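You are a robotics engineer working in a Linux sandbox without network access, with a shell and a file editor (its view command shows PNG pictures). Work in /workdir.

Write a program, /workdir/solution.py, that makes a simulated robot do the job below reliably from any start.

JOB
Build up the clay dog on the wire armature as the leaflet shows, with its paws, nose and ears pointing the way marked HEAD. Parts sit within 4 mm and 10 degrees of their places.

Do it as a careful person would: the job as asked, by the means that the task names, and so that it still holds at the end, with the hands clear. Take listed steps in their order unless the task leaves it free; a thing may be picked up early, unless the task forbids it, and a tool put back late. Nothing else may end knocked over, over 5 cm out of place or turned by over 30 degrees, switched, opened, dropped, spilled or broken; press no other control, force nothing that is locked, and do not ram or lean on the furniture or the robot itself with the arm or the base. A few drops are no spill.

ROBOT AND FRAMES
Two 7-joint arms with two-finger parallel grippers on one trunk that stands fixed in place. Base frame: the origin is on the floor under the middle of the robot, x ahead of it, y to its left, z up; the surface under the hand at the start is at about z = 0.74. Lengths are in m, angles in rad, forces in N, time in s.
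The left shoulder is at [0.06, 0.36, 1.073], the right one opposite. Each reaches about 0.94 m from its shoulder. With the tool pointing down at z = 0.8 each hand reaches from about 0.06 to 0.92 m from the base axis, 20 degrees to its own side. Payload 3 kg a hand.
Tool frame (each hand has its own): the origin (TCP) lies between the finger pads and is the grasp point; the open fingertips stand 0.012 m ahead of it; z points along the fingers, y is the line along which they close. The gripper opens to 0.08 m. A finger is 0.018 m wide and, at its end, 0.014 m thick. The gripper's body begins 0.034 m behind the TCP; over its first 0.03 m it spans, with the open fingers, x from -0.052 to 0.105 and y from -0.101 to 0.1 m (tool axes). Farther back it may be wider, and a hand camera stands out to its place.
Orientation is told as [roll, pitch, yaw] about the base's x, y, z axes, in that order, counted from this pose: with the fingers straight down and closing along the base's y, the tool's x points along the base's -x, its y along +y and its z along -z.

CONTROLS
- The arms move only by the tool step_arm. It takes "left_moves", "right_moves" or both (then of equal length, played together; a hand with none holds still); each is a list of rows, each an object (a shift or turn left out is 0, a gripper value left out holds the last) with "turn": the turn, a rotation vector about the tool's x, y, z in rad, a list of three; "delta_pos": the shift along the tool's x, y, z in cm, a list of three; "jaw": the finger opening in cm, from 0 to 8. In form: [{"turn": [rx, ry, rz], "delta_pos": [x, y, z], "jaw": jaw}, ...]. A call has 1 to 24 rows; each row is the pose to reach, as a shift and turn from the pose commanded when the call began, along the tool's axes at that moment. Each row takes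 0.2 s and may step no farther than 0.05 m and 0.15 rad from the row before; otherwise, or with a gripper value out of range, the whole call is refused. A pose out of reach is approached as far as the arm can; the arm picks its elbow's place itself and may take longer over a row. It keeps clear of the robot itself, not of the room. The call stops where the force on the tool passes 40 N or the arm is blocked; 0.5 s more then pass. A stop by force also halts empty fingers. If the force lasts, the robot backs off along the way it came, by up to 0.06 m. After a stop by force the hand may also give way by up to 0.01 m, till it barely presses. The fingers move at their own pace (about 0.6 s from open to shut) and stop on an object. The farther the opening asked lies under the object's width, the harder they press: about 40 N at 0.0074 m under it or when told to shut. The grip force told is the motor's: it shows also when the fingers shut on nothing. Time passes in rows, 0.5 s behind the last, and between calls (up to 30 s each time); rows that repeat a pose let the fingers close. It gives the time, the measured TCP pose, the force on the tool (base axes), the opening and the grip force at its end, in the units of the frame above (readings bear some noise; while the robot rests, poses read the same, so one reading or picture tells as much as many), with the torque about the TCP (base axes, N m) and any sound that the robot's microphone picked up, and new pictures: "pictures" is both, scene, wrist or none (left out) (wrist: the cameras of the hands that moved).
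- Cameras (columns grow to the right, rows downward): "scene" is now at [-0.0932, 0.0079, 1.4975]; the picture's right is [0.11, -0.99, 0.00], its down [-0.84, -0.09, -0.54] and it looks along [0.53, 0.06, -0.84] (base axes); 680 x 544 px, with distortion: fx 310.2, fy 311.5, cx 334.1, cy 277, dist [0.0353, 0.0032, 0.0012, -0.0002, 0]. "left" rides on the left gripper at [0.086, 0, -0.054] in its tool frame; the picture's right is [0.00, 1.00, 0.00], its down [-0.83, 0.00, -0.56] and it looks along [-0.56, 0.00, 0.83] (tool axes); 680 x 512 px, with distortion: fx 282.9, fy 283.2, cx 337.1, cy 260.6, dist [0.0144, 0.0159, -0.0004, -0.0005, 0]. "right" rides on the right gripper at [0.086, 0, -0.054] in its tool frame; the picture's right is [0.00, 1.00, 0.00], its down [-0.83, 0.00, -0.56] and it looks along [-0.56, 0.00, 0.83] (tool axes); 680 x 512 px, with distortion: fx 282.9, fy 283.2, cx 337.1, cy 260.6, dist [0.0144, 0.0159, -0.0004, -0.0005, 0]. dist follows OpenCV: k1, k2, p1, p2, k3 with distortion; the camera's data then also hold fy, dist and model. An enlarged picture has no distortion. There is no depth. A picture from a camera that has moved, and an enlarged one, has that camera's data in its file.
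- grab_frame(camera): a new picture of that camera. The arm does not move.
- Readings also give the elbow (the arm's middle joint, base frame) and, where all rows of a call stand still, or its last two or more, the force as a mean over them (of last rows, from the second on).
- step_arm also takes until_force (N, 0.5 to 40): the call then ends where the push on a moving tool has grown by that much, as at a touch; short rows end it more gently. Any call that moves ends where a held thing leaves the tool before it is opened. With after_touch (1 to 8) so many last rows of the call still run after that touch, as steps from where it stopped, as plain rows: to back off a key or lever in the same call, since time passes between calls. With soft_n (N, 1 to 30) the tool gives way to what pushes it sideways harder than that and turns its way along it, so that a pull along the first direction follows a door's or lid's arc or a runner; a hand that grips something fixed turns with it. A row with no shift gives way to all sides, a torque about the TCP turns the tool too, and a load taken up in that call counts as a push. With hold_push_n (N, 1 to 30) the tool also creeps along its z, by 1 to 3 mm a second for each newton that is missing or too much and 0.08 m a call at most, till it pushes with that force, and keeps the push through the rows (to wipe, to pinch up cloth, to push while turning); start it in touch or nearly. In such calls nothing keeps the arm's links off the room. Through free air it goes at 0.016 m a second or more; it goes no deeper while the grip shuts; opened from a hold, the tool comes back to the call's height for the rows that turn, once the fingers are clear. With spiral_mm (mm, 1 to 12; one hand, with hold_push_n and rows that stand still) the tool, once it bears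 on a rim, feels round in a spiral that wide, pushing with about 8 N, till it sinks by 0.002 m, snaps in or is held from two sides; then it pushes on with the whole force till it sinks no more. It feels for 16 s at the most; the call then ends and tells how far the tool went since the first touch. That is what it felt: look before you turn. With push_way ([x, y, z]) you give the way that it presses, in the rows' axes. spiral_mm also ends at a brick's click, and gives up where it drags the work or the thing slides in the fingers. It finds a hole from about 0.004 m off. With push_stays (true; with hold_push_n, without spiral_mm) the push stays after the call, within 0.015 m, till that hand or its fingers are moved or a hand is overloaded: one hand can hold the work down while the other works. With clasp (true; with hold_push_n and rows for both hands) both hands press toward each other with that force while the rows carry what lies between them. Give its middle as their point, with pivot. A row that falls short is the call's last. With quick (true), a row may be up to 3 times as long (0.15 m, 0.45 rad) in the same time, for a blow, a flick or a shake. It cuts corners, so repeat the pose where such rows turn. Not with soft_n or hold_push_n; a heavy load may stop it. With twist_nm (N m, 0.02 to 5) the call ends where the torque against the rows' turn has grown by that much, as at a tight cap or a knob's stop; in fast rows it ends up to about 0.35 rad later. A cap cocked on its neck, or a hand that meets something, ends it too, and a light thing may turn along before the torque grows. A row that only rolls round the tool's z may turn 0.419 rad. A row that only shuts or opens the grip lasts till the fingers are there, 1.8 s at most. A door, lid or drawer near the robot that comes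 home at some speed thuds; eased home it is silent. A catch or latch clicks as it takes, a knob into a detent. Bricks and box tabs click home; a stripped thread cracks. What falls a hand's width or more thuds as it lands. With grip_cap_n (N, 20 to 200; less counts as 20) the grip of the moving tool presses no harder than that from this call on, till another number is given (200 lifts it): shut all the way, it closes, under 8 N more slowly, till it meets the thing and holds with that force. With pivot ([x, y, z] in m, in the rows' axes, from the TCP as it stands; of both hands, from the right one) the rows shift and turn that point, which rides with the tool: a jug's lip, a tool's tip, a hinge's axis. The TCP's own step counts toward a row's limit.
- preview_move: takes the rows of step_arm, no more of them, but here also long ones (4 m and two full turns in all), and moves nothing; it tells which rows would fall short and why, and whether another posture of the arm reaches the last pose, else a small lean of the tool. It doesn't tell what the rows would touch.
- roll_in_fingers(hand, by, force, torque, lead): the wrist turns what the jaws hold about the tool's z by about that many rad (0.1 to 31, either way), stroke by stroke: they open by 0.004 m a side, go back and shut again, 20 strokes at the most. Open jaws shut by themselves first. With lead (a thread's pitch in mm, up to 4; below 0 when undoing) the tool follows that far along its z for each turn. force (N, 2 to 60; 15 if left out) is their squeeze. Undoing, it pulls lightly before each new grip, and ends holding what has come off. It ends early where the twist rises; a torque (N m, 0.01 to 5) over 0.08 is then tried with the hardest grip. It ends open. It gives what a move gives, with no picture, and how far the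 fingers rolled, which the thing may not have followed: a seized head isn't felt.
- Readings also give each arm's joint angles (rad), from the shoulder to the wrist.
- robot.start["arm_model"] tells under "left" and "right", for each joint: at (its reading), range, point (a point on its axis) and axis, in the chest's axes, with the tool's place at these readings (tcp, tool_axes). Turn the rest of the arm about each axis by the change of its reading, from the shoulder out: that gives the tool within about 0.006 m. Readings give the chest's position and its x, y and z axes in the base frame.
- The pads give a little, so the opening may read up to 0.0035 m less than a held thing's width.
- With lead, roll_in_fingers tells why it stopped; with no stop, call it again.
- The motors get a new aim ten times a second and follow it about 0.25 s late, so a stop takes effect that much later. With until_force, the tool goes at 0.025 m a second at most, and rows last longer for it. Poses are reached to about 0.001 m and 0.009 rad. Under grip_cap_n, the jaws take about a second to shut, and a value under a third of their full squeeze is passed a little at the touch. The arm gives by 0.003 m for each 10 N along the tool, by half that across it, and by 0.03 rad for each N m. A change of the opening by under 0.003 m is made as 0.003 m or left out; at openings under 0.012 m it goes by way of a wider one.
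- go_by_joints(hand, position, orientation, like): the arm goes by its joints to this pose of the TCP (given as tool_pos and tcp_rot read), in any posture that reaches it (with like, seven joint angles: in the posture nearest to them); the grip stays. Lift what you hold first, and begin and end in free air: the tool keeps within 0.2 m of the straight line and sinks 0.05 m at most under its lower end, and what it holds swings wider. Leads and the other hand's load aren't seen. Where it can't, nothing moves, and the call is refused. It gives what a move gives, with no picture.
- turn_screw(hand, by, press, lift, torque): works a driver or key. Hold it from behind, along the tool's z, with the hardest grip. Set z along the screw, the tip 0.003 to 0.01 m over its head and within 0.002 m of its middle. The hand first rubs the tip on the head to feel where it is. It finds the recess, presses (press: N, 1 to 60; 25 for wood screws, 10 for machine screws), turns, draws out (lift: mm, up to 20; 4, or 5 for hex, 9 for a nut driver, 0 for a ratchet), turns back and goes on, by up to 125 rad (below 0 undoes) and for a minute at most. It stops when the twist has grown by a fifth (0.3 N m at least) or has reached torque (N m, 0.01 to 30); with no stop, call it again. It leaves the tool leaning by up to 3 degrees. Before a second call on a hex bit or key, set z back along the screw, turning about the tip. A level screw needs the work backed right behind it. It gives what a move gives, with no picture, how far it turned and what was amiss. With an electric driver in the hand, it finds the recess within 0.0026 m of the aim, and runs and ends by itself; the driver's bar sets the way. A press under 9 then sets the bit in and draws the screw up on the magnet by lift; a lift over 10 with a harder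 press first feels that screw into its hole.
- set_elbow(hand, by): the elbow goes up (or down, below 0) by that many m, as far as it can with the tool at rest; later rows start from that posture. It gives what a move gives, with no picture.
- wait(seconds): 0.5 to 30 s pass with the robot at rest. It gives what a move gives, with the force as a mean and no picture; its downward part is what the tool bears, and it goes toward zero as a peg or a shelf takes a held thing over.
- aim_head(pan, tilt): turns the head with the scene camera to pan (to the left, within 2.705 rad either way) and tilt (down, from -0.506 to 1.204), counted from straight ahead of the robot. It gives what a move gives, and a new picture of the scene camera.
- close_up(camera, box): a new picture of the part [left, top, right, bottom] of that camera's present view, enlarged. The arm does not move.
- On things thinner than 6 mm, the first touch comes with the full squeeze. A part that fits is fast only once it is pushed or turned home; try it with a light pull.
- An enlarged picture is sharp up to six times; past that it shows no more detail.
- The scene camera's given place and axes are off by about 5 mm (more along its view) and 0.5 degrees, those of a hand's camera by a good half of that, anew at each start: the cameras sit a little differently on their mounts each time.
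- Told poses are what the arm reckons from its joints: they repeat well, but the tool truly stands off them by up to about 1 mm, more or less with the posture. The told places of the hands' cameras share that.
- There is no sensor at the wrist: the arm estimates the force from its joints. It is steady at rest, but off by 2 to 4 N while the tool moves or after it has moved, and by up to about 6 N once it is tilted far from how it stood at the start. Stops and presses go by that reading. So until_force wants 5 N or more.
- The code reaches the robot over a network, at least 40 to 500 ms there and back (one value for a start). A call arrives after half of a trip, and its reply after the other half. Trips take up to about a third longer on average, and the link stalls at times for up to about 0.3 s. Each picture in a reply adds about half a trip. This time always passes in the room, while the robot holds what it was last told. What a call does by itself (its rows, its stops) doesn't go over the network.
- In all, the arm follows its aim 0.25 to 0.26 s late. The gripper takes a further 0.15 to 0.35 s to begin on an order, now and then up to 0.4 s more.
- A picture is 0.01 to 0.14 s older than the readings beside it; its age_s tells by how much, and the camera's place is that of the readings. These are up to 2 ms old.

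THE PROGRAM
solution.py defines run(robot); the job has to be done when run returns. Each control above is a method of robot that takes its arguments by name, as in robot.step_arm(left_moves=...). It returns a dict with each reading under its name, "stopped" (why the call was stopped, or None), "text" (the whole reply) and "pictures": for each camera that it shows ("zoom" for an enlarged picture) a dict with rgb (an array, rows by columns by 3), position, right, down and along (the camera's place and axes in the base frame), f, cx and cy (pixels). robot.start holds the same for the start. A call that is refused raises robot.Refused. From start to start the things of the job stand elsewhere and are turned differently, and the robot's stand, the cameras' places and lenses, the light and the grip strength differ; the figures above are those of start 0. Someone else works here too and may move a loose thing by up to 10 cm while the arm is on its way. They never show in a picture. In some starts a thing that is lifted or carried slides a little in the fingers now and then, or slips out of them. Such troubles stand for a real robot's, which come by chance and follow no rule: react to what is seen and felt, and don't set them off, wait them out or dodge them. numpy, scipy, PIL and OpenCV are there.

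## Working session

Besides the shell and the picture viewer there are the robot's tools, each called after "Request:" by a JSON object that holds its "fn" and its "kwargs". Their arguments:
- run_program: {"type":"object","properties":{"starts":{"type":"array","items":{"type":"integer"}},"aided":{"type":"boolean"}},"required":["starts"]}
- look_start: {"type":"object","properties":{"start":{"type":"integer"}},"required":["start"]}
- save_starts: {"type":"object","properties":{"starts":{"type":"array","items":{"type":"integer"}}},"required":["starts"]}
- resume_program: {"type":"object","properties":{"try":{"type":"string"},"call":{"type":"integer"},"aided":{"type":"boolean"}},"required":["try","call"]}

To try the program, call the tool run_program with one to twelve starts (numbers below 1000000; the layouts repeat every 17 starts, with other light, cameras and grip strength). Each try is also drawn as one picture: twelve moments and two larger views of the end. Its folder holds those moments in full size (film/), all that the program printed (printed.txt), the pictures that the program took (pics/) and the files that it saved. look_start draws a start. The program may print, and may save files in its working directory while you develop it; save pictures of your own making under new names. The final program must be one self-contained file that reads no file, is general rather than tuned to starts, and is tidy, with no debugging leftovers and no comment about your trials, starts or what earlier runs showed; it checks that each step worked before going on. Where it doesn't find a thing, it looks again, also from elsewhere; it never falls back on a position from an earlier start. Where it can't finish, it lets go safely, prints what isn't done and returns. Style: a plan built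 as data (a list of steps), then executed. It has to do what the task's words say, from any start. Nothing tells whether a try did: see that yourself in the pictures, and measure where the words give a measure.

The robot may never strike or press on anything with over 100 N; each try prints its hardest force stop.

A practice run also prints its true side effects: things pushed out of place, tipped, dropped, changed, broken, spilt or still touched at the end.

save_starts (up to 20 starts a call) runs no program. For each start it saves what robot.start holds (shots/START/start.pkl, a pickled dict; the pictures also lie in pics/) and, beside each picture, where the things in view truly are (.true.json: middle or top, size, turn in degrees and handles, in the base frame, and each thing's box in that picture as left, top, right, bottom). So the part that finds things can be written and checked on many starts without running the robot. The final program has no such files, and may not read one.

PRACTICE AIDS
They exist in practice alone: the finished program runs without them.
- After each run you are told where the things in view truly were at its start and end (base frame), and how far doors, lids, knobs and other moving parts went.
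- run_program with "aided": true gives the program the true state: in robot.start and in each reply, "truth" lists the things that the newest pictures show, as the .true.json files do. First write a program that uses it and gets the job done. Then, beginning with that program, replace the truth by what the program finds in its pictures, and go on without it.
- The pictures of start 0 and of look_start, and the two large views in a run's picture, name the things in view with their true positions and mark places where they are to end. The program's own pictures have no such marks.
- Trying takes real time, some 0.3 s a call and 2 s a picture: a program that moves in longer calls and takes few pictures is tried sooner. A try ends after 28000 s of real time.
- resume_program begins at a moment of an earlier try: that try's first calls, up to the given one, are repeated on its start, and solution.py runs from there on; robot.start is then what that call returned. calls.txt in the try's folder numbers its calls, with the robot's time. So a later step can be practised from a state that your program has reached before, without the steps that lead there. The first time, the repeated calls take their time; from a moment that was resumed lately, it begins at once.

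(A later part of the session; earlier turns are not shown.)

Request:
{"fn": "run_program", "kwargs": {"starts": [221,222,223,224,226,228,229,230,232,236]}}

```text
start 221: the program ran to its end; ended at 3145 s after 1711 calls; force stops 0; side effects: none; picture: runs/026_start221/film.png
truly, at the start (base frame, m): clay front paw middle [0.402, 0.099, 0.766], turned -36.0 degrees; clay front paw middle [0.385, 0.021, 0.766], turned 137.0 degrees; clay hind paw middle [0.294, -0.269, 0.767], turned -129.0 degrees; clay hind paw middle [0.299, -0.046, 0.767], turned -149.0 degrees; clay upper foreleg middle [0.6, 0.303, 0.776], turned 58.0 degrees; clay upper foreleg middle [0.515, 0.216, 0.776], turned -105.0 degrees; clay thigh middle [0.461, -0.399, 0.765], turned 131.0 degrees; clay thigh middle [0.485, -0.209, 0.777], turned -52.0 degrees; clay breast middle [0.587, 0.206, 0.788], turned -90.0 degrees; clay rump middle [0.619, -0.065, 0.771], turned -86.0 degrees; clay ribcage middle [0.406, -0.115, 0.764], turned -5.0 degrees; clay back strip middle [0.584, -0.363, 0.76], turned 112.0 degrees; clay neck middle [0.589, 0.425, 0.755], turned -170.0 degrees; clay tail middle [0.585, -0.25, 0.782], turned -23.0 degrees; clay head middle [0.391, 0.247, 0.766], turned -159.0 degrees; clay ear middle [0.525, 0.382, 0.755], turned -165.0 degrees
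truly, at the end (base frame, m): clay front paw middle [0.514, 0.059, 0.794], turned -89.0 degrees; clay front paw middle [0.486, 0.059, 0.794], turned -90.0 degrees; clay hind paw middle [0.485, -0.068, 0.795], turned -91.0 degrees; clay hind paw middle [0.514, -0.068, 0.795], turned -91.0 degrees; clay upper foreleg middle [0.485, 0.054, 0.844], turned -92.0 degrees; clay upper foreleg middle [0.515, 0.054, 0.844], turned -90.0 degrees; clay thigh middle [0.515, -0.065, 0.847], turned -93.0 degrees; clay thigh middle [0.485, -0.064, 0.847], turned -91.0 degrees; clay breast middle [0.499, 0.059, 0.904], turned -89.0 degrees; clay rump middle [0.5, -0.069, 0.903], turned -90.0 degrees; clay ribcage middle [0.375, 0.392, 0.761], turned 43.0 degrees; clay back strip middle [0.584, -0.363, 0.76], turned 112.0 degrees; clay neck middle [0.589, 0.425, 0.755], turned -170.0 degrees; clay tail middle [0.585, -0.25, 0.782], turned -23.0 degrees; clay head middle [0.391, 0.247, 0.766], turned -159.0 degrees; clay ear middle [0.525, 0.382, 0.755], turned -165.0 degrees
819 Trying again, as the thigh slipped.
1247 Trying again, as the ribcage slipped.
1307 Trying again, as the fingers missed the ribcage.
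1343 Trying again, as the ribcage has shifted in the fingers.
1422 Trying again, as the ribcage sits badly in the fingers.
1455 Trying again, as the ribcage sits badly in the fingers.
1629 Trying again, as the ribcage sits badly in the fingers.
1710 Trying again, as the ribcage sits badly in the fingers.
1710 Stopped, as the ribcage could not be put on. Not done: ribcage, back strip, tail, neck, head, ear.
calls 1711 sim 3145 cpu 636 real 3127 rss 535

start 222: the program ran to its end; ended at 3370 s after 1801 calls; force stops 0; side effects: none; picture: runs/026_start222/film.png
truly, at the start (base frame, m): clay front paw middle [0.303, 0.361, 0.766], turned -6.0 degrees; clay front paw middle [0.368, 0.061, 0.766], turned 87.0 degrees; clay hind paw middle [0.606, -0.345, 0.779], turned 128.0 degrees; clay hind paw middle [0.557, -0.411, 0.767], turned 89.0 degrees; clay upper foreleg middle [0.615, -0.006, 0.764], turned 75.0 degrees; clay upper foreleg middle [0.501, 0.414, 0.75], turned 33.0 degrees; clay thigh middle [0.659, -0.248, 0.765], turned 81.0 degrees; clay thigh middle [0.422, -0.426, 0.765], turned -86.0 degrees; clay breast middle [0.617, 0.119, 0.776], turned -123.0 degrees; clay rump middle [0.564, -0.197, 0.783], turned -118.0 degrees; clay ribcage middle [0.357, -0.066, 0.773], turned -116.0 degrees; clay back strip middle [0.649, -0.099, 0.748], turned -114.0 degrees; clay neck middle [0.665, 0.267, 0.77], turned -171.0 degrees; clay tail middle [0.28, -0.21, 0.77], turned -152.0 degrees; clay head middle [0.413, 0.407, 0.759], turned -1.0 degrees; clay ear middle [0.3, 0.197, 0.755], turned 73.0 degrees
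truly, at the end (base frame, m): clay front paw middle [0.487, 0.059, 0.794], turned -93.0 degrees; clay hind paw middle [0.514, -0.067, 0.795], turned -91.0 degrees; clay hind paw middle [0.485, -0.069, 0.795], turned -91.0 degrees; clay upper foreleg middle [0.485, 0.053, 0.844], turned -90.0 degrees; clay upper foreleg middle [0.514, 0.054, 0.844], turned -90.0 degrees; clay thigh middle [0.485, -0.065, 0.847], turned -90.0 degrees; clay thigh middle [0.514, -0.065, 0.847], turned -91.0 degrees; clay breast middle [0.5, 0.06, 0.904], turned -90.0 degrees; clay rump middle [0.5, -0.069, 0.903], turned -89.0 degrees; clay ribcage middle [0.5, -0.006, 0.895], turned -89.0 degrees; clay back strip middle [0.5, -0.015, 0.928], turned -88.0 degrees; clay neck middle [0.501, 0.069, 0.95], turned -90.0 degrees; clay tail middle [0.501, -0.083, 0.95], turned -88.0 degrees; clay head middle [0.502, 0.093, 0.983], turned -90.0 degrees; clay ear middle [0.512, 0.072, 1.008], turned -89.0 degrees; clay ear middle [0.491, 0.072, 1.008], turned -86.0 degrees
578 Trying again, as the upper foreleg sits badly in the fingers.
1171 Trying again, as the breast slipped.
1800 The dog is built.
calls 1801 sim 3370 cpu 202 real 3004 rss 454

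start 223: the program ran to its end; ended at 3167 s after 1939 calls; force stops 0; side effects: none; picture: runs/026_start223/film.png
truly, at the start (base frame, m): clay front paw middle [0.345, 0.13, 0.766], turned -110.0 degrees; clay front paw middle [0.65, 0.327, 0.766], turned -99.0 degrees; clay hind paw middle [0.473, -0.371, 0.767], turned -26.0 degrees; clay hind paw middle [0.283, 0.067, 0.767], turned 137.0 degrees; clay upper foreleg middle [0.316, 0.008, 0.764], turned -29.0 degrees; clay upper foreleg middle [0.293, 0.37, 0.75], turned -102.0 degrees; clay thigh middle [0.32, -0.079, 0.765], turned 2.0 degrees; clay thigh middle [0.654, -0.158, 0.765], turned -137.0 degrees; clay breast middle [0.621, 0.113, 0.776], turned -10.0 degrees; clay rump middle [0.602, 0.035, 0.771], turned 84.0 degrees; clay ribcage middle [0.49, -0.241, 0.785], turned -43.0 degrees; clay back strip middle [0.299, -0.217, 0.748], turned 122.0 degrees; clay neck middle [0.476, 0.343, 0.782], turned 91.0 degrees; clay tail middle [0.36, -0.376, 0.77], turned -45.0 degrees; clay head middle [0.396, 0.529, 0.759], turned -132.0 degrees; clay ear middle [0.478, 0.236, 0.755], turned -53.0 degrees
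truly, at the end (base frame, m): clay front paw middle [0.486, 0.109, 0.794], turned -89.0 degrees; clay front paw middle [0.514, 0.109, 0.794], turned -90.0 degrees; clay hind paw middle [0.514, -0.019, 0.795], turned -91.0 degrees; clay hind paw middle [0.486, -0.018, 0.795], turned -92.0 degrees; clay upper foreleg middle [0.515, 0.103, 0.844], turned -90.0 degrees; clay upper foreleg middle [0.486, 0.104, 0.844], turned -90.0 degrees; clay thigh middle [0.485, -0.015, 0.847], turned -90.0 degrees; clay thigh middle [0.515, -0.015, 0.847], turned -91.0 degrees; clay breast middle [0.499, 0.11, 0.904], turned -90.0 degrees; clay rump middle [0.5, -0.018, 0.903], turned -89.0 degrees; clay ribcage middle [0.5, 0.044, 0.895], turned -91.0 degrees; clay back strip middle [0.499, 0.034, 0.928], turned -90.0 degrees; clay neck middle [0.499, 0.118, 0.95], turned -88.0 degrees; clay tail middle [0.5, -0.033, 0.95], turned -90.0 degrees; clay head middle [0.498, 0.141, 0.983], turned -88.0 degrees; clay ear middle [0.509, 0.12, 1.008], turned -91.0 degrees
633 Trying again, as the upper foreleg slipped.
1359 Trying again, as the back strip sits badly in the fingers.
1938 The dog is built.
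calls 1939 sim 3166 cpu 209 real 2811 rss 537

start 224: the program ran to its end; ended at 2301 s after 1346 calls; force stops 0; side effects: cd spine0 is still touched; picture: runs/026_start224/film.png
truly, at the start (base frame, m): clay front paw middle [0.385, -0.085, 0.766], turned 57.0 degrees; clay front paw middle [0.37, -0.003, 0.766], turned 167.0 degrees; clay hind paw middle [0.364, -0.313, 0.767], turned -112.0 degrees; clay hind paw middle [0.438, -0.175, 0.767], turned 158.0 degrees; clay upper foreleg middle [0.436, -0.122, 0.764], turned -162.0 degrees; clay upper foreleg middle [0.393, 0.344, 0.764], turned -149.0 degrees; clay thigh middle [0.722, -0.096, 0.765], turned -9.0 degrees; clay thigh middle [0.444, -0.41, 0.777], turned 68.0 degrees; clay breast middle [0.455, 0.39, 0.777], turned -43.0 degrees; clay rump middle [0.441, -0.494, 0.777], turned -163.0 degrees; clay ribcage middle [0.428, -0.297, 0.785], turned -93.0 degrees; clay back strip middle [0.716, -0.253, 0.748], turned -19.0 degrees; clay neck middle [0.506, 0.168, 0.782], turned -169.0 degrees; clay tail middle [0.637, -0.427, 0.782], turned 156.0 degrees; clay head middle [0.659, 0.238, 0.771], turned 57.0 degrees; clay ear middle [0.561, 0.21, 0.767], turned 84.0 degrees
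truly, at the end (base frame, m): clay front paw middle [0.535, 0.009, 0.794], turned -88.0 degrees; clay front paw middle [0.565, 0.01, 0.794], turned -94.0 degrees; clay hind paw middle [0.535, -0.117, 0.795], turned -92.0 degrees; clay hind paw middle [0.564, -0.119, 0.795], turned -92.0 degrees; clay upper foreleg middle [0.536, 0.003, 0.844], turned -90.0 degrees; clay upper foreleg middle [0.564, 0.004, 0.844], turned -89.0 degrees; clay thigh middle [0.565, -0.114, 0.847], turned -92.0 degrees; clay thigh middle [0.535, -0.114, 0.847], turned -91.0 degrees; clay breast middle [0.549, 0.01, 0.904], turned -90.0 degrees; clay rump middle [0.55, -0.119, 0.903], turned -91.0 degrees; clay ribcage middle [0.549, -0.056, 0.895], turned -91.0 degrees; clay back strip middle [0.708, -0.257, 1.183], turned -27.0 degrees; clay neck middle [0.506, 0.168, 0.782], turned -169.0 degrees; clay tail middle [0.637, -0.427, 0.782], turned 156.0 degrees; clay head middle [0.659, 0.238, 0.771], turned 57.0 degrees; clay ear middle [0.561, 0.21, 0.767], turned 84.0 degrees
409 Trying again, as the left hand did not get there: out of reach.
526 Trying again, as the hind paw sits badly in the fingers.
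, move.grip, [inverse(move.grip)])
  File "/workdir/dev/dog.py", line 850, in fit_held
    fits += [fit_part(shape, pictures, frame, reaches=(0.012, 0.012, 0.008, 0.005, 0.003, 0.002, 0.001))
             ~~~~~~~~^^^^^^^^^^^^^^^^^^^^^^^^^^^^^^^^^^^^^^^^^^^^^^^^^^^^^^^^^^^^^^^^^^^^^^^^^^^^^^^^^^^
  File "/workdir/dev/dog.py", line 823, in fit_part
    points, planes, seen, empty = outline_edges(shape, picture, middle @ back, reach, on_clay)
                                  ~~~~~~~~~~~~~^^^^^^^^^^^^^^^^^^^^^^^^^^^^^^^^^^^^^^^^^^^^^^^
  File "/workdir/dev/dog.py", line 788, in outline_edges
    points, pixels, normals = shape.outline(picture, frame)
                              ~~~~~~~~~~~~~^^^^^^^^^^^^^^^^
  File "/workdir/dev/dog.py", line 545, in outline
    outer = canvas[row, column] == 0
            ~~~~~~^^^^^^^^^^^^^
IndexError: index 264 is out of bounds for axis 0 with size 264

calls 1346 sim 2301 cpu 194 real 2145 rss 482

start 226: the program ran to its end; ended at 3755 s after 2096 calls; force stops 0; side effects: none; picture: runs/026_start226/film.png
truly, at the start (base frame, m): clay front paw middle [0.696, 0.172, 0.766], turned 130.0 degrees; clay front paw middle [0.351, 0.305, 0.766], turned 171.0 degrees; clay hind paw middle [0.368, -0.078, 0.767], turned -47.0 degrees; clay hind paw middle [0.36, -0.266, 0.749], turned 97.0 degrees; clay upper foreleg middle [0.635, 0.422, 0.776], turned -158.0 degrees; clay upper foreleg middle [0.565, 0.511, 0.764], turned -51.0 degrees; clay thigh middle [0.76, -0.149, 0.765], turned 80.0 degrees; clay thigh middle [0.393, -0.208, 0.75], turned 94.0 degrees; clay breast middle [0.346, 0.135, 0.776], turned -38.0 degrees; clay rump middle [0.408, 0.039, 0.771], turned 72.0 degrees; clay ribcage middle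 [0.484, -0.306, 0.773], turned 3.0 degrees; clay back strip middle [0.678, -0.303, 0.76], turned 171.0 degrees; clay neck middle [0.387, 0.398, 0.77], turned -171.0 degrees; clay tail middle [0.364, -0.127, 0.77], turned 20.0 degrees; clay head middle [0.415, 0.515, 0.759], turned 43.0 degrees; clay ear middle [0.614, 0.464, 0.767], turned -129.0 degrees
truly, at the end (base frame, m): clay front paw middle [0.535, 0.159, 0.794], turned -88.0 degrees; clay front paw middle [0.564, 0.16, 0.794], turned -89.0 degrees; clay hind paw middle [0.564, 0.032, 0.795], turned -91.0 degrees; clay hind paw middle [0.535, 0.032, 0.795], turned -91.0 degrees; clay upper foreleg middle [0.536, 0.154, 0.844], turned -90.0 degrees; clay upper foreleg middle [0.565, 0.154, 0.844], turned -90.0 degrees; clay thigh middle [0.535, 0.035, 0.847], turned -90.0 degrees; clay thigh middle [0.565, 0.036, 0.847], turned -91.0 degrees; clay breast middle [0.55, 0.16, 0.904], turned -90.0 degrees; clay rump middle [0.55, 0.031, 0.903], turned -90.0 degrees; clay ribcage middle [0.55, 0.095, 0.895], turned -91.0 degrees; clay back strip middle [0.55, 0.086, 0.928], turned -91.0 degrees; clay neck middle [0.55, 0.169, 0.95], turned -89.0 degrees; clay tail middle [0.55, 0.016, 0.95], turned -90.0 degrees; clay head middle [0.55, 0.193, 0.983], turned -88.0 degrees; clay ear middle [0.54, 0.172, 1.008], turned -86.0 degrees
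307 Trying again, as the left hand did not get there: out of reach.
877 Trying again, as the fingers missed the thigh.
976 Trying again, as the left hand did not get there: out of reach.
1139 Trying again, as the thigh sits badly in the fingers.
2095 The dog is built.
calls 2096 sim 3755 cpu 366 real 3262 rss 586

start 228: the program ran to its end; ended at 4158 s after 2014 calls; force stops 0; side effects: none; picture: runs/026_start228/film.png
truly, at the start (base frame, m): clay front paw middle [0.547, 0.128, 0.766], turned -177.0 degrees; clay front paw middle [0.283, 0.243, 0.766], turned 68.0 degrees; clay hind paw middle [0.364, 0.058, 0.767], turned 46.0 degrees; clay hind paw middle [0.605, -0.225, 0.748], turned 95.0 degrees; clay upper foreleg middle [0.311, 0.514, 0.75], turned 180.0 degrees; clay upper foreleg middle [0.505, 0.492, 0.764], turned -141.0 degrees; clay thigh middle [0.512, -0.29, 0.765], turned -46.0 degrees; clay thigh middle [0.475, -0.195, 0.777], turned 70.0 degrees; clay breast middle [0.385, 0.534, 0.776], turned -7.0 degrees; clay rump middle [0.304, -0.325, 0.771], turned -37.0 degrees; clay ribcage middle [0.279, -0.016, 0.773], turned 20.0 degrees; clay back strip middle [0.514, -0.094, 0.76], turned 162.0 degrees; clay neck middle [0.362, 0.433, 0.782], turned 143.0 degrees; clay tail middle [0.439, -0.29, 0.77], turned -24.0 degrees; clay head middle [0.59, 0.212, 0.759], turned 47.0 degrees; clay ear middle [0.29, 0.144, 0.755], turned 39.0 degrees
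truly, at the end (base frame, m): clay front paw middle [0.464, 0.16, 0.794], turned -90.0 degrees; clay front paw middle [0.436, 0.158, 0.794], turned -91.0 degrees; clay hind paw middle [0.435, 0.032, 0.795], turned -92.0 degrees; clay upper foreleg middle [0.435, 0.154, 0.844], turned -90.0 degrees; clay upper foreleg middle [0.464, 0.153, 0.844], turned -91.0 degrees; clay thigh middle [0.436, 0.035, 0.847], turned -90.0 degrees; clay breast middle [0.45, 0.16, 0.904], turned -90.0 degrees; clay rump middle [0.45, 0.032, 0.903], turned -89.0 degrees; clay ribcage middle [0.45, 0.094, 0.895], turned -91.0 degrees; clay back strip middle [0.45, 0.087, 0.928], turned -90.0 degrees; clay neck middle [0.45, 0.169, 0.95], turned -90.0 degrees; clay tail middle [0.451, 0.018, 0.95], turned -90.0 degrees; clay head middle [0.451, 0.193, 0.983], turned -92.0 degrees; clay ear middle [0.44, 0.173, 1.008], turned -89.0 degrees; clay ear middle [0.46, 0.172, 1.008], turned -93.0 degrees
257 Trying again, as the front paw sits badly in the fingers.
867 Trying again, as the upper foreleg sits badly in the fingers.
915 Trying again, as the upper foreleg sits badly in the fingers.
956 Trying again, as the fingers missed the upper foreleg.
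1656 Trying again, as the neck is no longer where it was.
2013 The dog is built.
calls 2014 sim 4158 cpu 367 real 3540 rss 459

start 229: the program ran to its end; ended at 2529 s after 1448 calls; force stops 0; side effects: none; picture: runs/026_start229/film.png
truly, at the start (base frame, m): clay front paw middle [0.34, 0.003, 0.766], turned 171.0 degrees; clay front paw middle [0.306, 0.392, 0.766], turned 12.0 degrees; clay hind paw middle [0.483, -0.386, 0.767], turned 167.0 degrees; clay hind paw middle [0.405, -0.235, 0.779], turned -109.0 degrees; clay upper foreleg middle [0.637, 0.248, 0.764], turned -14.0 degrees; clay upper foreleg middle [0.639, 0.331, 0.764], turned -131.0 degrees; clay thigh middle [0.55, -0.349, 0.765], turned 163.0 degrees; clay thigh middle [0.592, -0.166, 0.777], turned 100.0 degrees; clay breast middle [0.36, 0.119, 0.776], turned 15.0 degrees; clay rump middle [0.677, -0.175, 0.771], turned -12.0 degrees; clay ribcage middle [0.375, -0.073, 0.773], turned -159.0 degrees; clay back strip middle [0.629, -0.081, 0.754], turned 49.0 degrees; clay neck middle [0.45, 0.226, 0.782], turned -149.0 degrees; clay tail middle [0.627, -0.241, 0.77], turned -91.0 degrees; clay head middle [0.482, 0.473, 0.754], turned -24.0 degrees; clay ear middle [0.383, 0.47, 0.755], turned -71.0 degrees
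truly, at the end (base frame, m): clay front paw middle [0.485, 0.11, 0.794], turned -90.0 degrees; clay hind paw middle [0.484, -0.018, 0.795], turned -92.0 degrees; clay hind paw middle [0.515, -0.018, 0.795], turned -91.0 degrees; clay upper foreleg middle [0.514, 0.104, 0.844], turned -90.0 degrees; clay upper foreleg middle [0.485, 0.105, 0.844], turned -90.0 degrees; clay thigh middle [0.515, -0.015, 0.847], turned -93.0 degrees; clay thigh middle [0.486, -0.015, 0.847], turned -90.0 degrees; clay breast middle [0.499, 0.109, 0.904], turned -90.0 degrees; clay rump middle [0.5, -0.019, 0.903], turned -89.0 degrees; clay ribcage middle [0.5, 0.044, 0.895], turned -90.0 degrees; clay back strip middle [0.499, 0.036, 0.928], turned -90.0 degrees; clay neck middle [0.499, 0.117, 0.95], turned -88.0 degrees; clay tail middle [0.501, -0.034, 0.95], turned -89.0 degrees; clay head middle [0.498, 0.141, 0.983], turned -88.0 degrees; clay ear middle [0.488, 0.12, 1.008], turned -87.0 degrees; clay ear middle [0.509, 0.121, 1.008], turned -86.0 degrees
1197 Trying again, as the fingers missed the head.
1229 Trying again, as the head slipped.
1447 The dog is built.
calls 1448 sim 2529 cpu 148 real 2270 rss 379

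start 230: the program ran to its end; ended at 3818 s after 2198 calls; force stops 0; side effects: none; picture: runs/026_start230/film.png
truly, at the start (base frame, m): clay front paw middle [0.713, 0.268, 0.766], turned -77.0 degrees; clay front paw middle [0.33, 0.005, 0.766], turned -137.0 degrees; clay hind paw middle [0.341, -0.244, 0.767], turned -59.0 degrees; clay hind paw middle [0.456, -0.262, 0.779], turned 167.0 degrees; clay upper foreleg middle [0.364, 0.236, 0.75], turned -92.0 degrees; clay upper foreleg middle [0.487, 0.413, 0.776], turned 163.0 degrees; clay thigh middle [0.441, -0.046, 0.765], turned 67.0 degrees; clay thigh middle [0.412, -0.369, 0.751], turned 15.0 degrees; clay breast middle [0.397, 0.092, 0.776], turned -115.0 degrees; clay rump middle [0.59, -0.322, 0.783], turned -47.0 degrees; clay ribcage middle [0.721, -0.216, 0.773], turned 35.0 degrees; clay back strip middle [0.689, 0.03, 0.748], turned -37.0 degrees; clay neck middle [0.423, 0.181, 0.77], turned 124.0 degrees; clay tail middle [0.604, -0.104, 0.77], turned -17.0 degrees; clay head middle [0.591, 0.446, 0.767], turned 137.0 degrees; clay ear middle [0.687, 0.347, 0.755], turned -174.0 degrees
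truly, at the end (base frame, m): clay front paw middle [0.536, 0.109, 0.794], turned -87.0 degrees; clay hind paw middle [0.564, -0.02, 0.795], turned -27.0 degrees; clay hind paw middle [0.535, -0.019, 0.795], turned -91.0 degrees; clay upper foreleg middle [0.536, 0.103, 0.844], turned -91.0 degrees; clay upper foreleg middle [0.565, 0.102, 0.844], turned -90.0 degrees; clay thigh middle [0.535, -0.016, 0.847], turned -91.0 degrees; clay thigh middle [0.565, -0.015, 0.847], turned -91.0 degrees; clay breast middle [0.55, 0.109, 0.904], turned -90.0 degrees; clay rump middle [0.55, -0.019, 0.903], turned -90.0 degrees; clay ribcage middle [0.55, 0.043, 0.895], turned -92.0 degrees; clay back strip middle [0.549, 0.035, 0.928], turned -91.0 degrees; clay neck middle [0.55, 0.118, 0.95], turned -91.0 degrees; clay tail middle [0.549, -0.034, 0.95], turned -89.0 degrees; clay head middle [0.55, 0.142, 0.983], turned -91.0 degrees; clay ear middle [0.54, 0.122, 1.008], turned -83.0 degrees; clay ear middle [0.56, 0.121, 1.008], turned -90.0 degrees
586 Trying again, as the hind paw has shifted in the fingers.
1188 Trying again, as the thigh slipped.
1237 Trying again, as the thigh slipped.
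2197 All parts are on, but not turned straight: hind paw.
calls 2198 sim 3818 cpu 276 real 3283 rss 459

start 232: the program ran to its end; ended at 4073 s after 2000 calls; force stops 0; side effects: none; picture: runs/026_start232/film.png
truly, at the start (base frame, m): clay front paw middle [0.496, -0.09, 0.766], turned 166.0 degrees; clay front paw middle [0.481, 0.052, 0.766], turned 37.0 degrees; clay hind paw middle [0.446, -0.105, 0.767], turned -78.0 degrees; clay hind paw middle [0.493, -0.262, 0.779], turned 68.0 degrees; clay upper foreleg middle [0.744, 0.257, 0.776], turned 140.0 degrees; clay upper foreleg middle [0.493, 0.198, 0.764], turned -25.0 degrees; clay thigh middle [0.638, -0.357, 0.751], turned -1.0 degrees; clay thigh middle [0.538, 0.021, 0.765], turned 2.0 degrees; clay breast middle [0.765, 0.164, 0.776], turned -27.0 degrees; clay rump middle [0.52, -0.392, 0.771], turned -159.0 degrees; clay ribcage middle [0.753, -0.082, 0.773], turned -102.0 degrees; clay back strip middle [0.656, -0.319, 0.76], turned -81.0 degrees; clay neck middle [0.675, 0.47, 0.776], turned 109.0 degrees; clay tail middle [0.478, -0.013, 0.77], turned -58.0 degrees; clay head middle [0.626, 0.264, 0.771], turned -179.0 degrees; clay ear middle [0.608, 0.443, 0.767], turned 144.0 degrees
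truly, at the end (base frame, m): clay front paw middle [0.636, 0.11, 0.794], turned -89.0 degrees; clay front paw middle [0.664, 0.108, 0.794], turned -91.0 degrees; clay hind paw middle [0.664, -0.019, 0.795], turned -92.0 degrees; clay hind paw middle [0.636, -0.018, 0.795], turned -91.0 degrees; clay upper foreleg middle [0.664, 0.104, 0.844], turned -89.0 degrees; clay upper foreleg middle [0.635, 0.104, 0.844], turned -90.0 degrees; clay thigh middle [0.636, -0.014, 0.847], turned -91.0 degrees; clay thigh middle [0.664, -0.015, 0.847], turned -91.0 degrees; clay breast middle [0.649, 0.109, 0.904], turned -90.0 degrees; clay rump middle [0.65, -0.019, 0.903], turned -90.0 degrees; clay ribcage middle [0.649, 0.044, 0.895], turned -90.0 degrees; clay back strip middle [0.65, 0.035, 0.928], turned -90.0 degrees; clay neck middle [0.649, 0.117, 0.95], turned -90.0 degrees; clay tail middle [0.649, -0.033, 0.95], turned -92.0 degrees; clay head middle [0.648, 0.141, 0.983], turned -90.0 degrees; clay ear middle [0.638, 0.12, 1.008], turned -87.0 degrees
789 Trying again, as the fingers missed the thigh.
831 Trying again, as the fingers missed the thigh.
873 Trying again, as the fingers missed the thigh.
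977 Trying again, as the fingers missed the thigh.
1026 Trying again, as the thigh sits badly in the fingers.
1067 Trying again, as the fingers missed the thigh.
1116 Trying again, as the thigh sits badly in the fingers.
1157 Trying again, as the fingers missed the thigh.
1999 The dog is built.
calls 2000 sim 4073 cpu 258 real 3316 rss 493

start 236: the program ran to its end; ended at 2999 s after 1808 calls; force stops 0; side effects: none; picture: runs/026_start236/film.png
truly, at the start (base frame, m): clay front paw middle [0.46, -0.095, 0.766], turned -162.0 degrees; clay front paw middle [0.723, 0.22, 0.766], turned 147.0 degrees; clay hind paw middle [0.463, 0.107, 0.767], turned 121.0 degrees; clay hind paw middle [0.642, -0.231, 0.779], turned 165.0 degrees; clay upper foreleg middle [0.386, 0.429, 0.75], turned 75.0 degrees; clay upper foreleg middle [0.717, 0.053, 0.764], turned -119.0 degrees; clay thigh middle [0.526, -0.315, 0.777], turned -74.0 degrees; clay thigh middle [0.387, -0.15, 0.765], turned -170.0 degrees; clay breast middle [0.687, -0.068, 0.776], turned -15.0 degrees; clay rump middle [0.551, -0.43, 0.771], turned 118.0 degrees; clay ribcage middle [0.358, -0.054, 0.773], turned -149.0 degrees; clay back strip middle [0.441, -0.437, 0.748], turned 148.0 degrees; clay neck middle [0.387, 0.047, 0.77], turned -15.0 degrees; clay tail middle [0.36, -0.373, 0.77], turned -127.0 degrees; clay head middle [0.58, 0.392, 0.771], turned 140.0 degrees; clay ear middle [0.459, 0.356, 0.767], turned -55.0 degrees
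truly, at the end (base frame, m): clay front paw middle [0.564, 0.061, 0.794], turned -92.0 degrees; clay front paw middle [0.536, 0.059, 0.794], turned -87.0 degrees; clay hind paw middle [0.535, -0.067, 0.795], turned -89.0 degrees; clay hind paw middle [0.563, -0.068, 0.795], turned -95.0 degrees; clay upper foreleg middle [0.534, 0.054, 0.844], turned -90.0 degrees; clay upper foreleg middle [0.564, 0.055, 0.844], turned -89.0 degrees; clay thigh middle [0.565, -0.064, 0.847], turned -91.0 degrees; clay thigh middle [0.535, -0.064, 0.847], turned -91.0 degrees; clay breast middle [0.55, 0.06, 0.904], turned -90.0 degrees; clay rump middle [0.551, -0.068, 0.903], turned -89.0 degrees; clay ribcage middle [0.549, -0.005, 0.895], turned -90.0 degrees; clay back strip middle [0.55, -0.013, 0.928], turned -89.0 degrees; clay neck middle [0.549, 0.069, 0.95], turned -90.0 degrees; clay tail middle [0.55, -0.083, 0.95], turned -89.0 degrees; clay head middle [0.549, 0.093, 0.983], turned -90.0 degrees; clay ear middle [0.538, 0.073, 1.008], turned -90.0 degrees
1807 The dog is built.
calls 1808 sim 2999 cpu 197 real 2665 rss 440
```

```bash
cd /workdir; ls; ls dev src; wc -l src/*.py; cat solution.py; ls runs | tail -30
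```

```text
dev
dev.txt
pics
runs
shots
solution.py
src
src_015
src_018
src_021
src_022base
src_023
src_026
start0
v
dev:
__pycache__
b1.py
b2.py
b3.py
ba.py
ba2.py
build.py
c1.py
cl.py
clean.py
clean_021.py
clean_023.py
d1.py
d2.py
d3.py
d4.py
d5.py
d6.py
d7.py
d8.py
d9.py
dog.py
e1.py
e2.py
e3.py
ed.py
final.py
fit2.py
fit3.py
fitmodel.py
g1.py
g2.py
g3.py
g4.py
grips.py
grips0.pkl
grips1.pkl
h1.py
h2.py
h3.py
h4.py
h5.py
holds.pkl
i1.py
i2.py
i3.py
j1.py
j1_0.txt
j1_1.txt
j2.py
j3.py
j4.py
j4_0.txt
j4_0_old.txt
j4_1.txt
j4_1_old.txt
k1.py
k10.py
k11.py
k12.py
k2.py
k3.py
k4.py
k5.py
k6.py
k7.py
k8.py
k9.py
l1.py
l2.py
l3.py
l4.py
l5.py
l6.py
l7.py
lib.py
lint.py
m1.py
m2.py
m3.py
m3_0.txt
m3_1.txt
m4.py
m5.py
m6.py
m7.py
m8.py
m9.py
mod
mon.sh
n1.py
n2.py
n3.py
n4.py
n5.py
n5_0.txt
n6.py
n7.py
off.py
p1.py
p2.py
p3.py
p4.py
p5.py
p6.py
p7.py
phys.py
r1.py
rec.py
rows.pkl
rp.py
scan.py
ses
shadow.py
shape.py
solution_021_backup.py
split.py
t1.py
t10.py
t11.py
t12.py
t13.py
t14.py
t15.py
t2.py
t3.py
t4.py
t5.py
t6.py
t7.py
t8.py
t9.py
turn.py
v1.py
v10.py
v11.py
v2.py
v3.py
v4.py
v5.py
v6.py
v7.py
v7.sh
v8.py
v9.py
vis.py
w1.py
w2.py
w3.py
w4.py
wrap.py

src:
a_head.py
c_shape.py
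d_picture.py
e_armature.py
e_fit.py
f_scene.py
k_plan.py
m_robot.py
p_build.py
z_dev.py
   294 src/a_head.py
   119 src/c_shape.py
    99 src/d_picture.py
   107 src/e_armature.py
   163 src/e_fit.py
   206 src/f_scene.py
   328 src/k_plan.py
   175 src/m_robot.py
   417 src/p_build.py
     4 src/z_dev.py
  1912 total
import sys; sys.path.insert(0,'/workdir/dev')
import wrap
def run(robot): wrap.main(robot)
023_start204
023_start205
023_start206
023_start207
023_start208
023_start209
023_start210
023_start211
023_start212
023_start213
023_start214
023_start215
025_start160
025_start162
025_start171
025_start172
025_start175
025_start178
025_start181
025_start185
026_start221
026_start222
026_start223
026_start224
026_start226
026_start228
026_start229
026_start230
026_start232
026_start236
```

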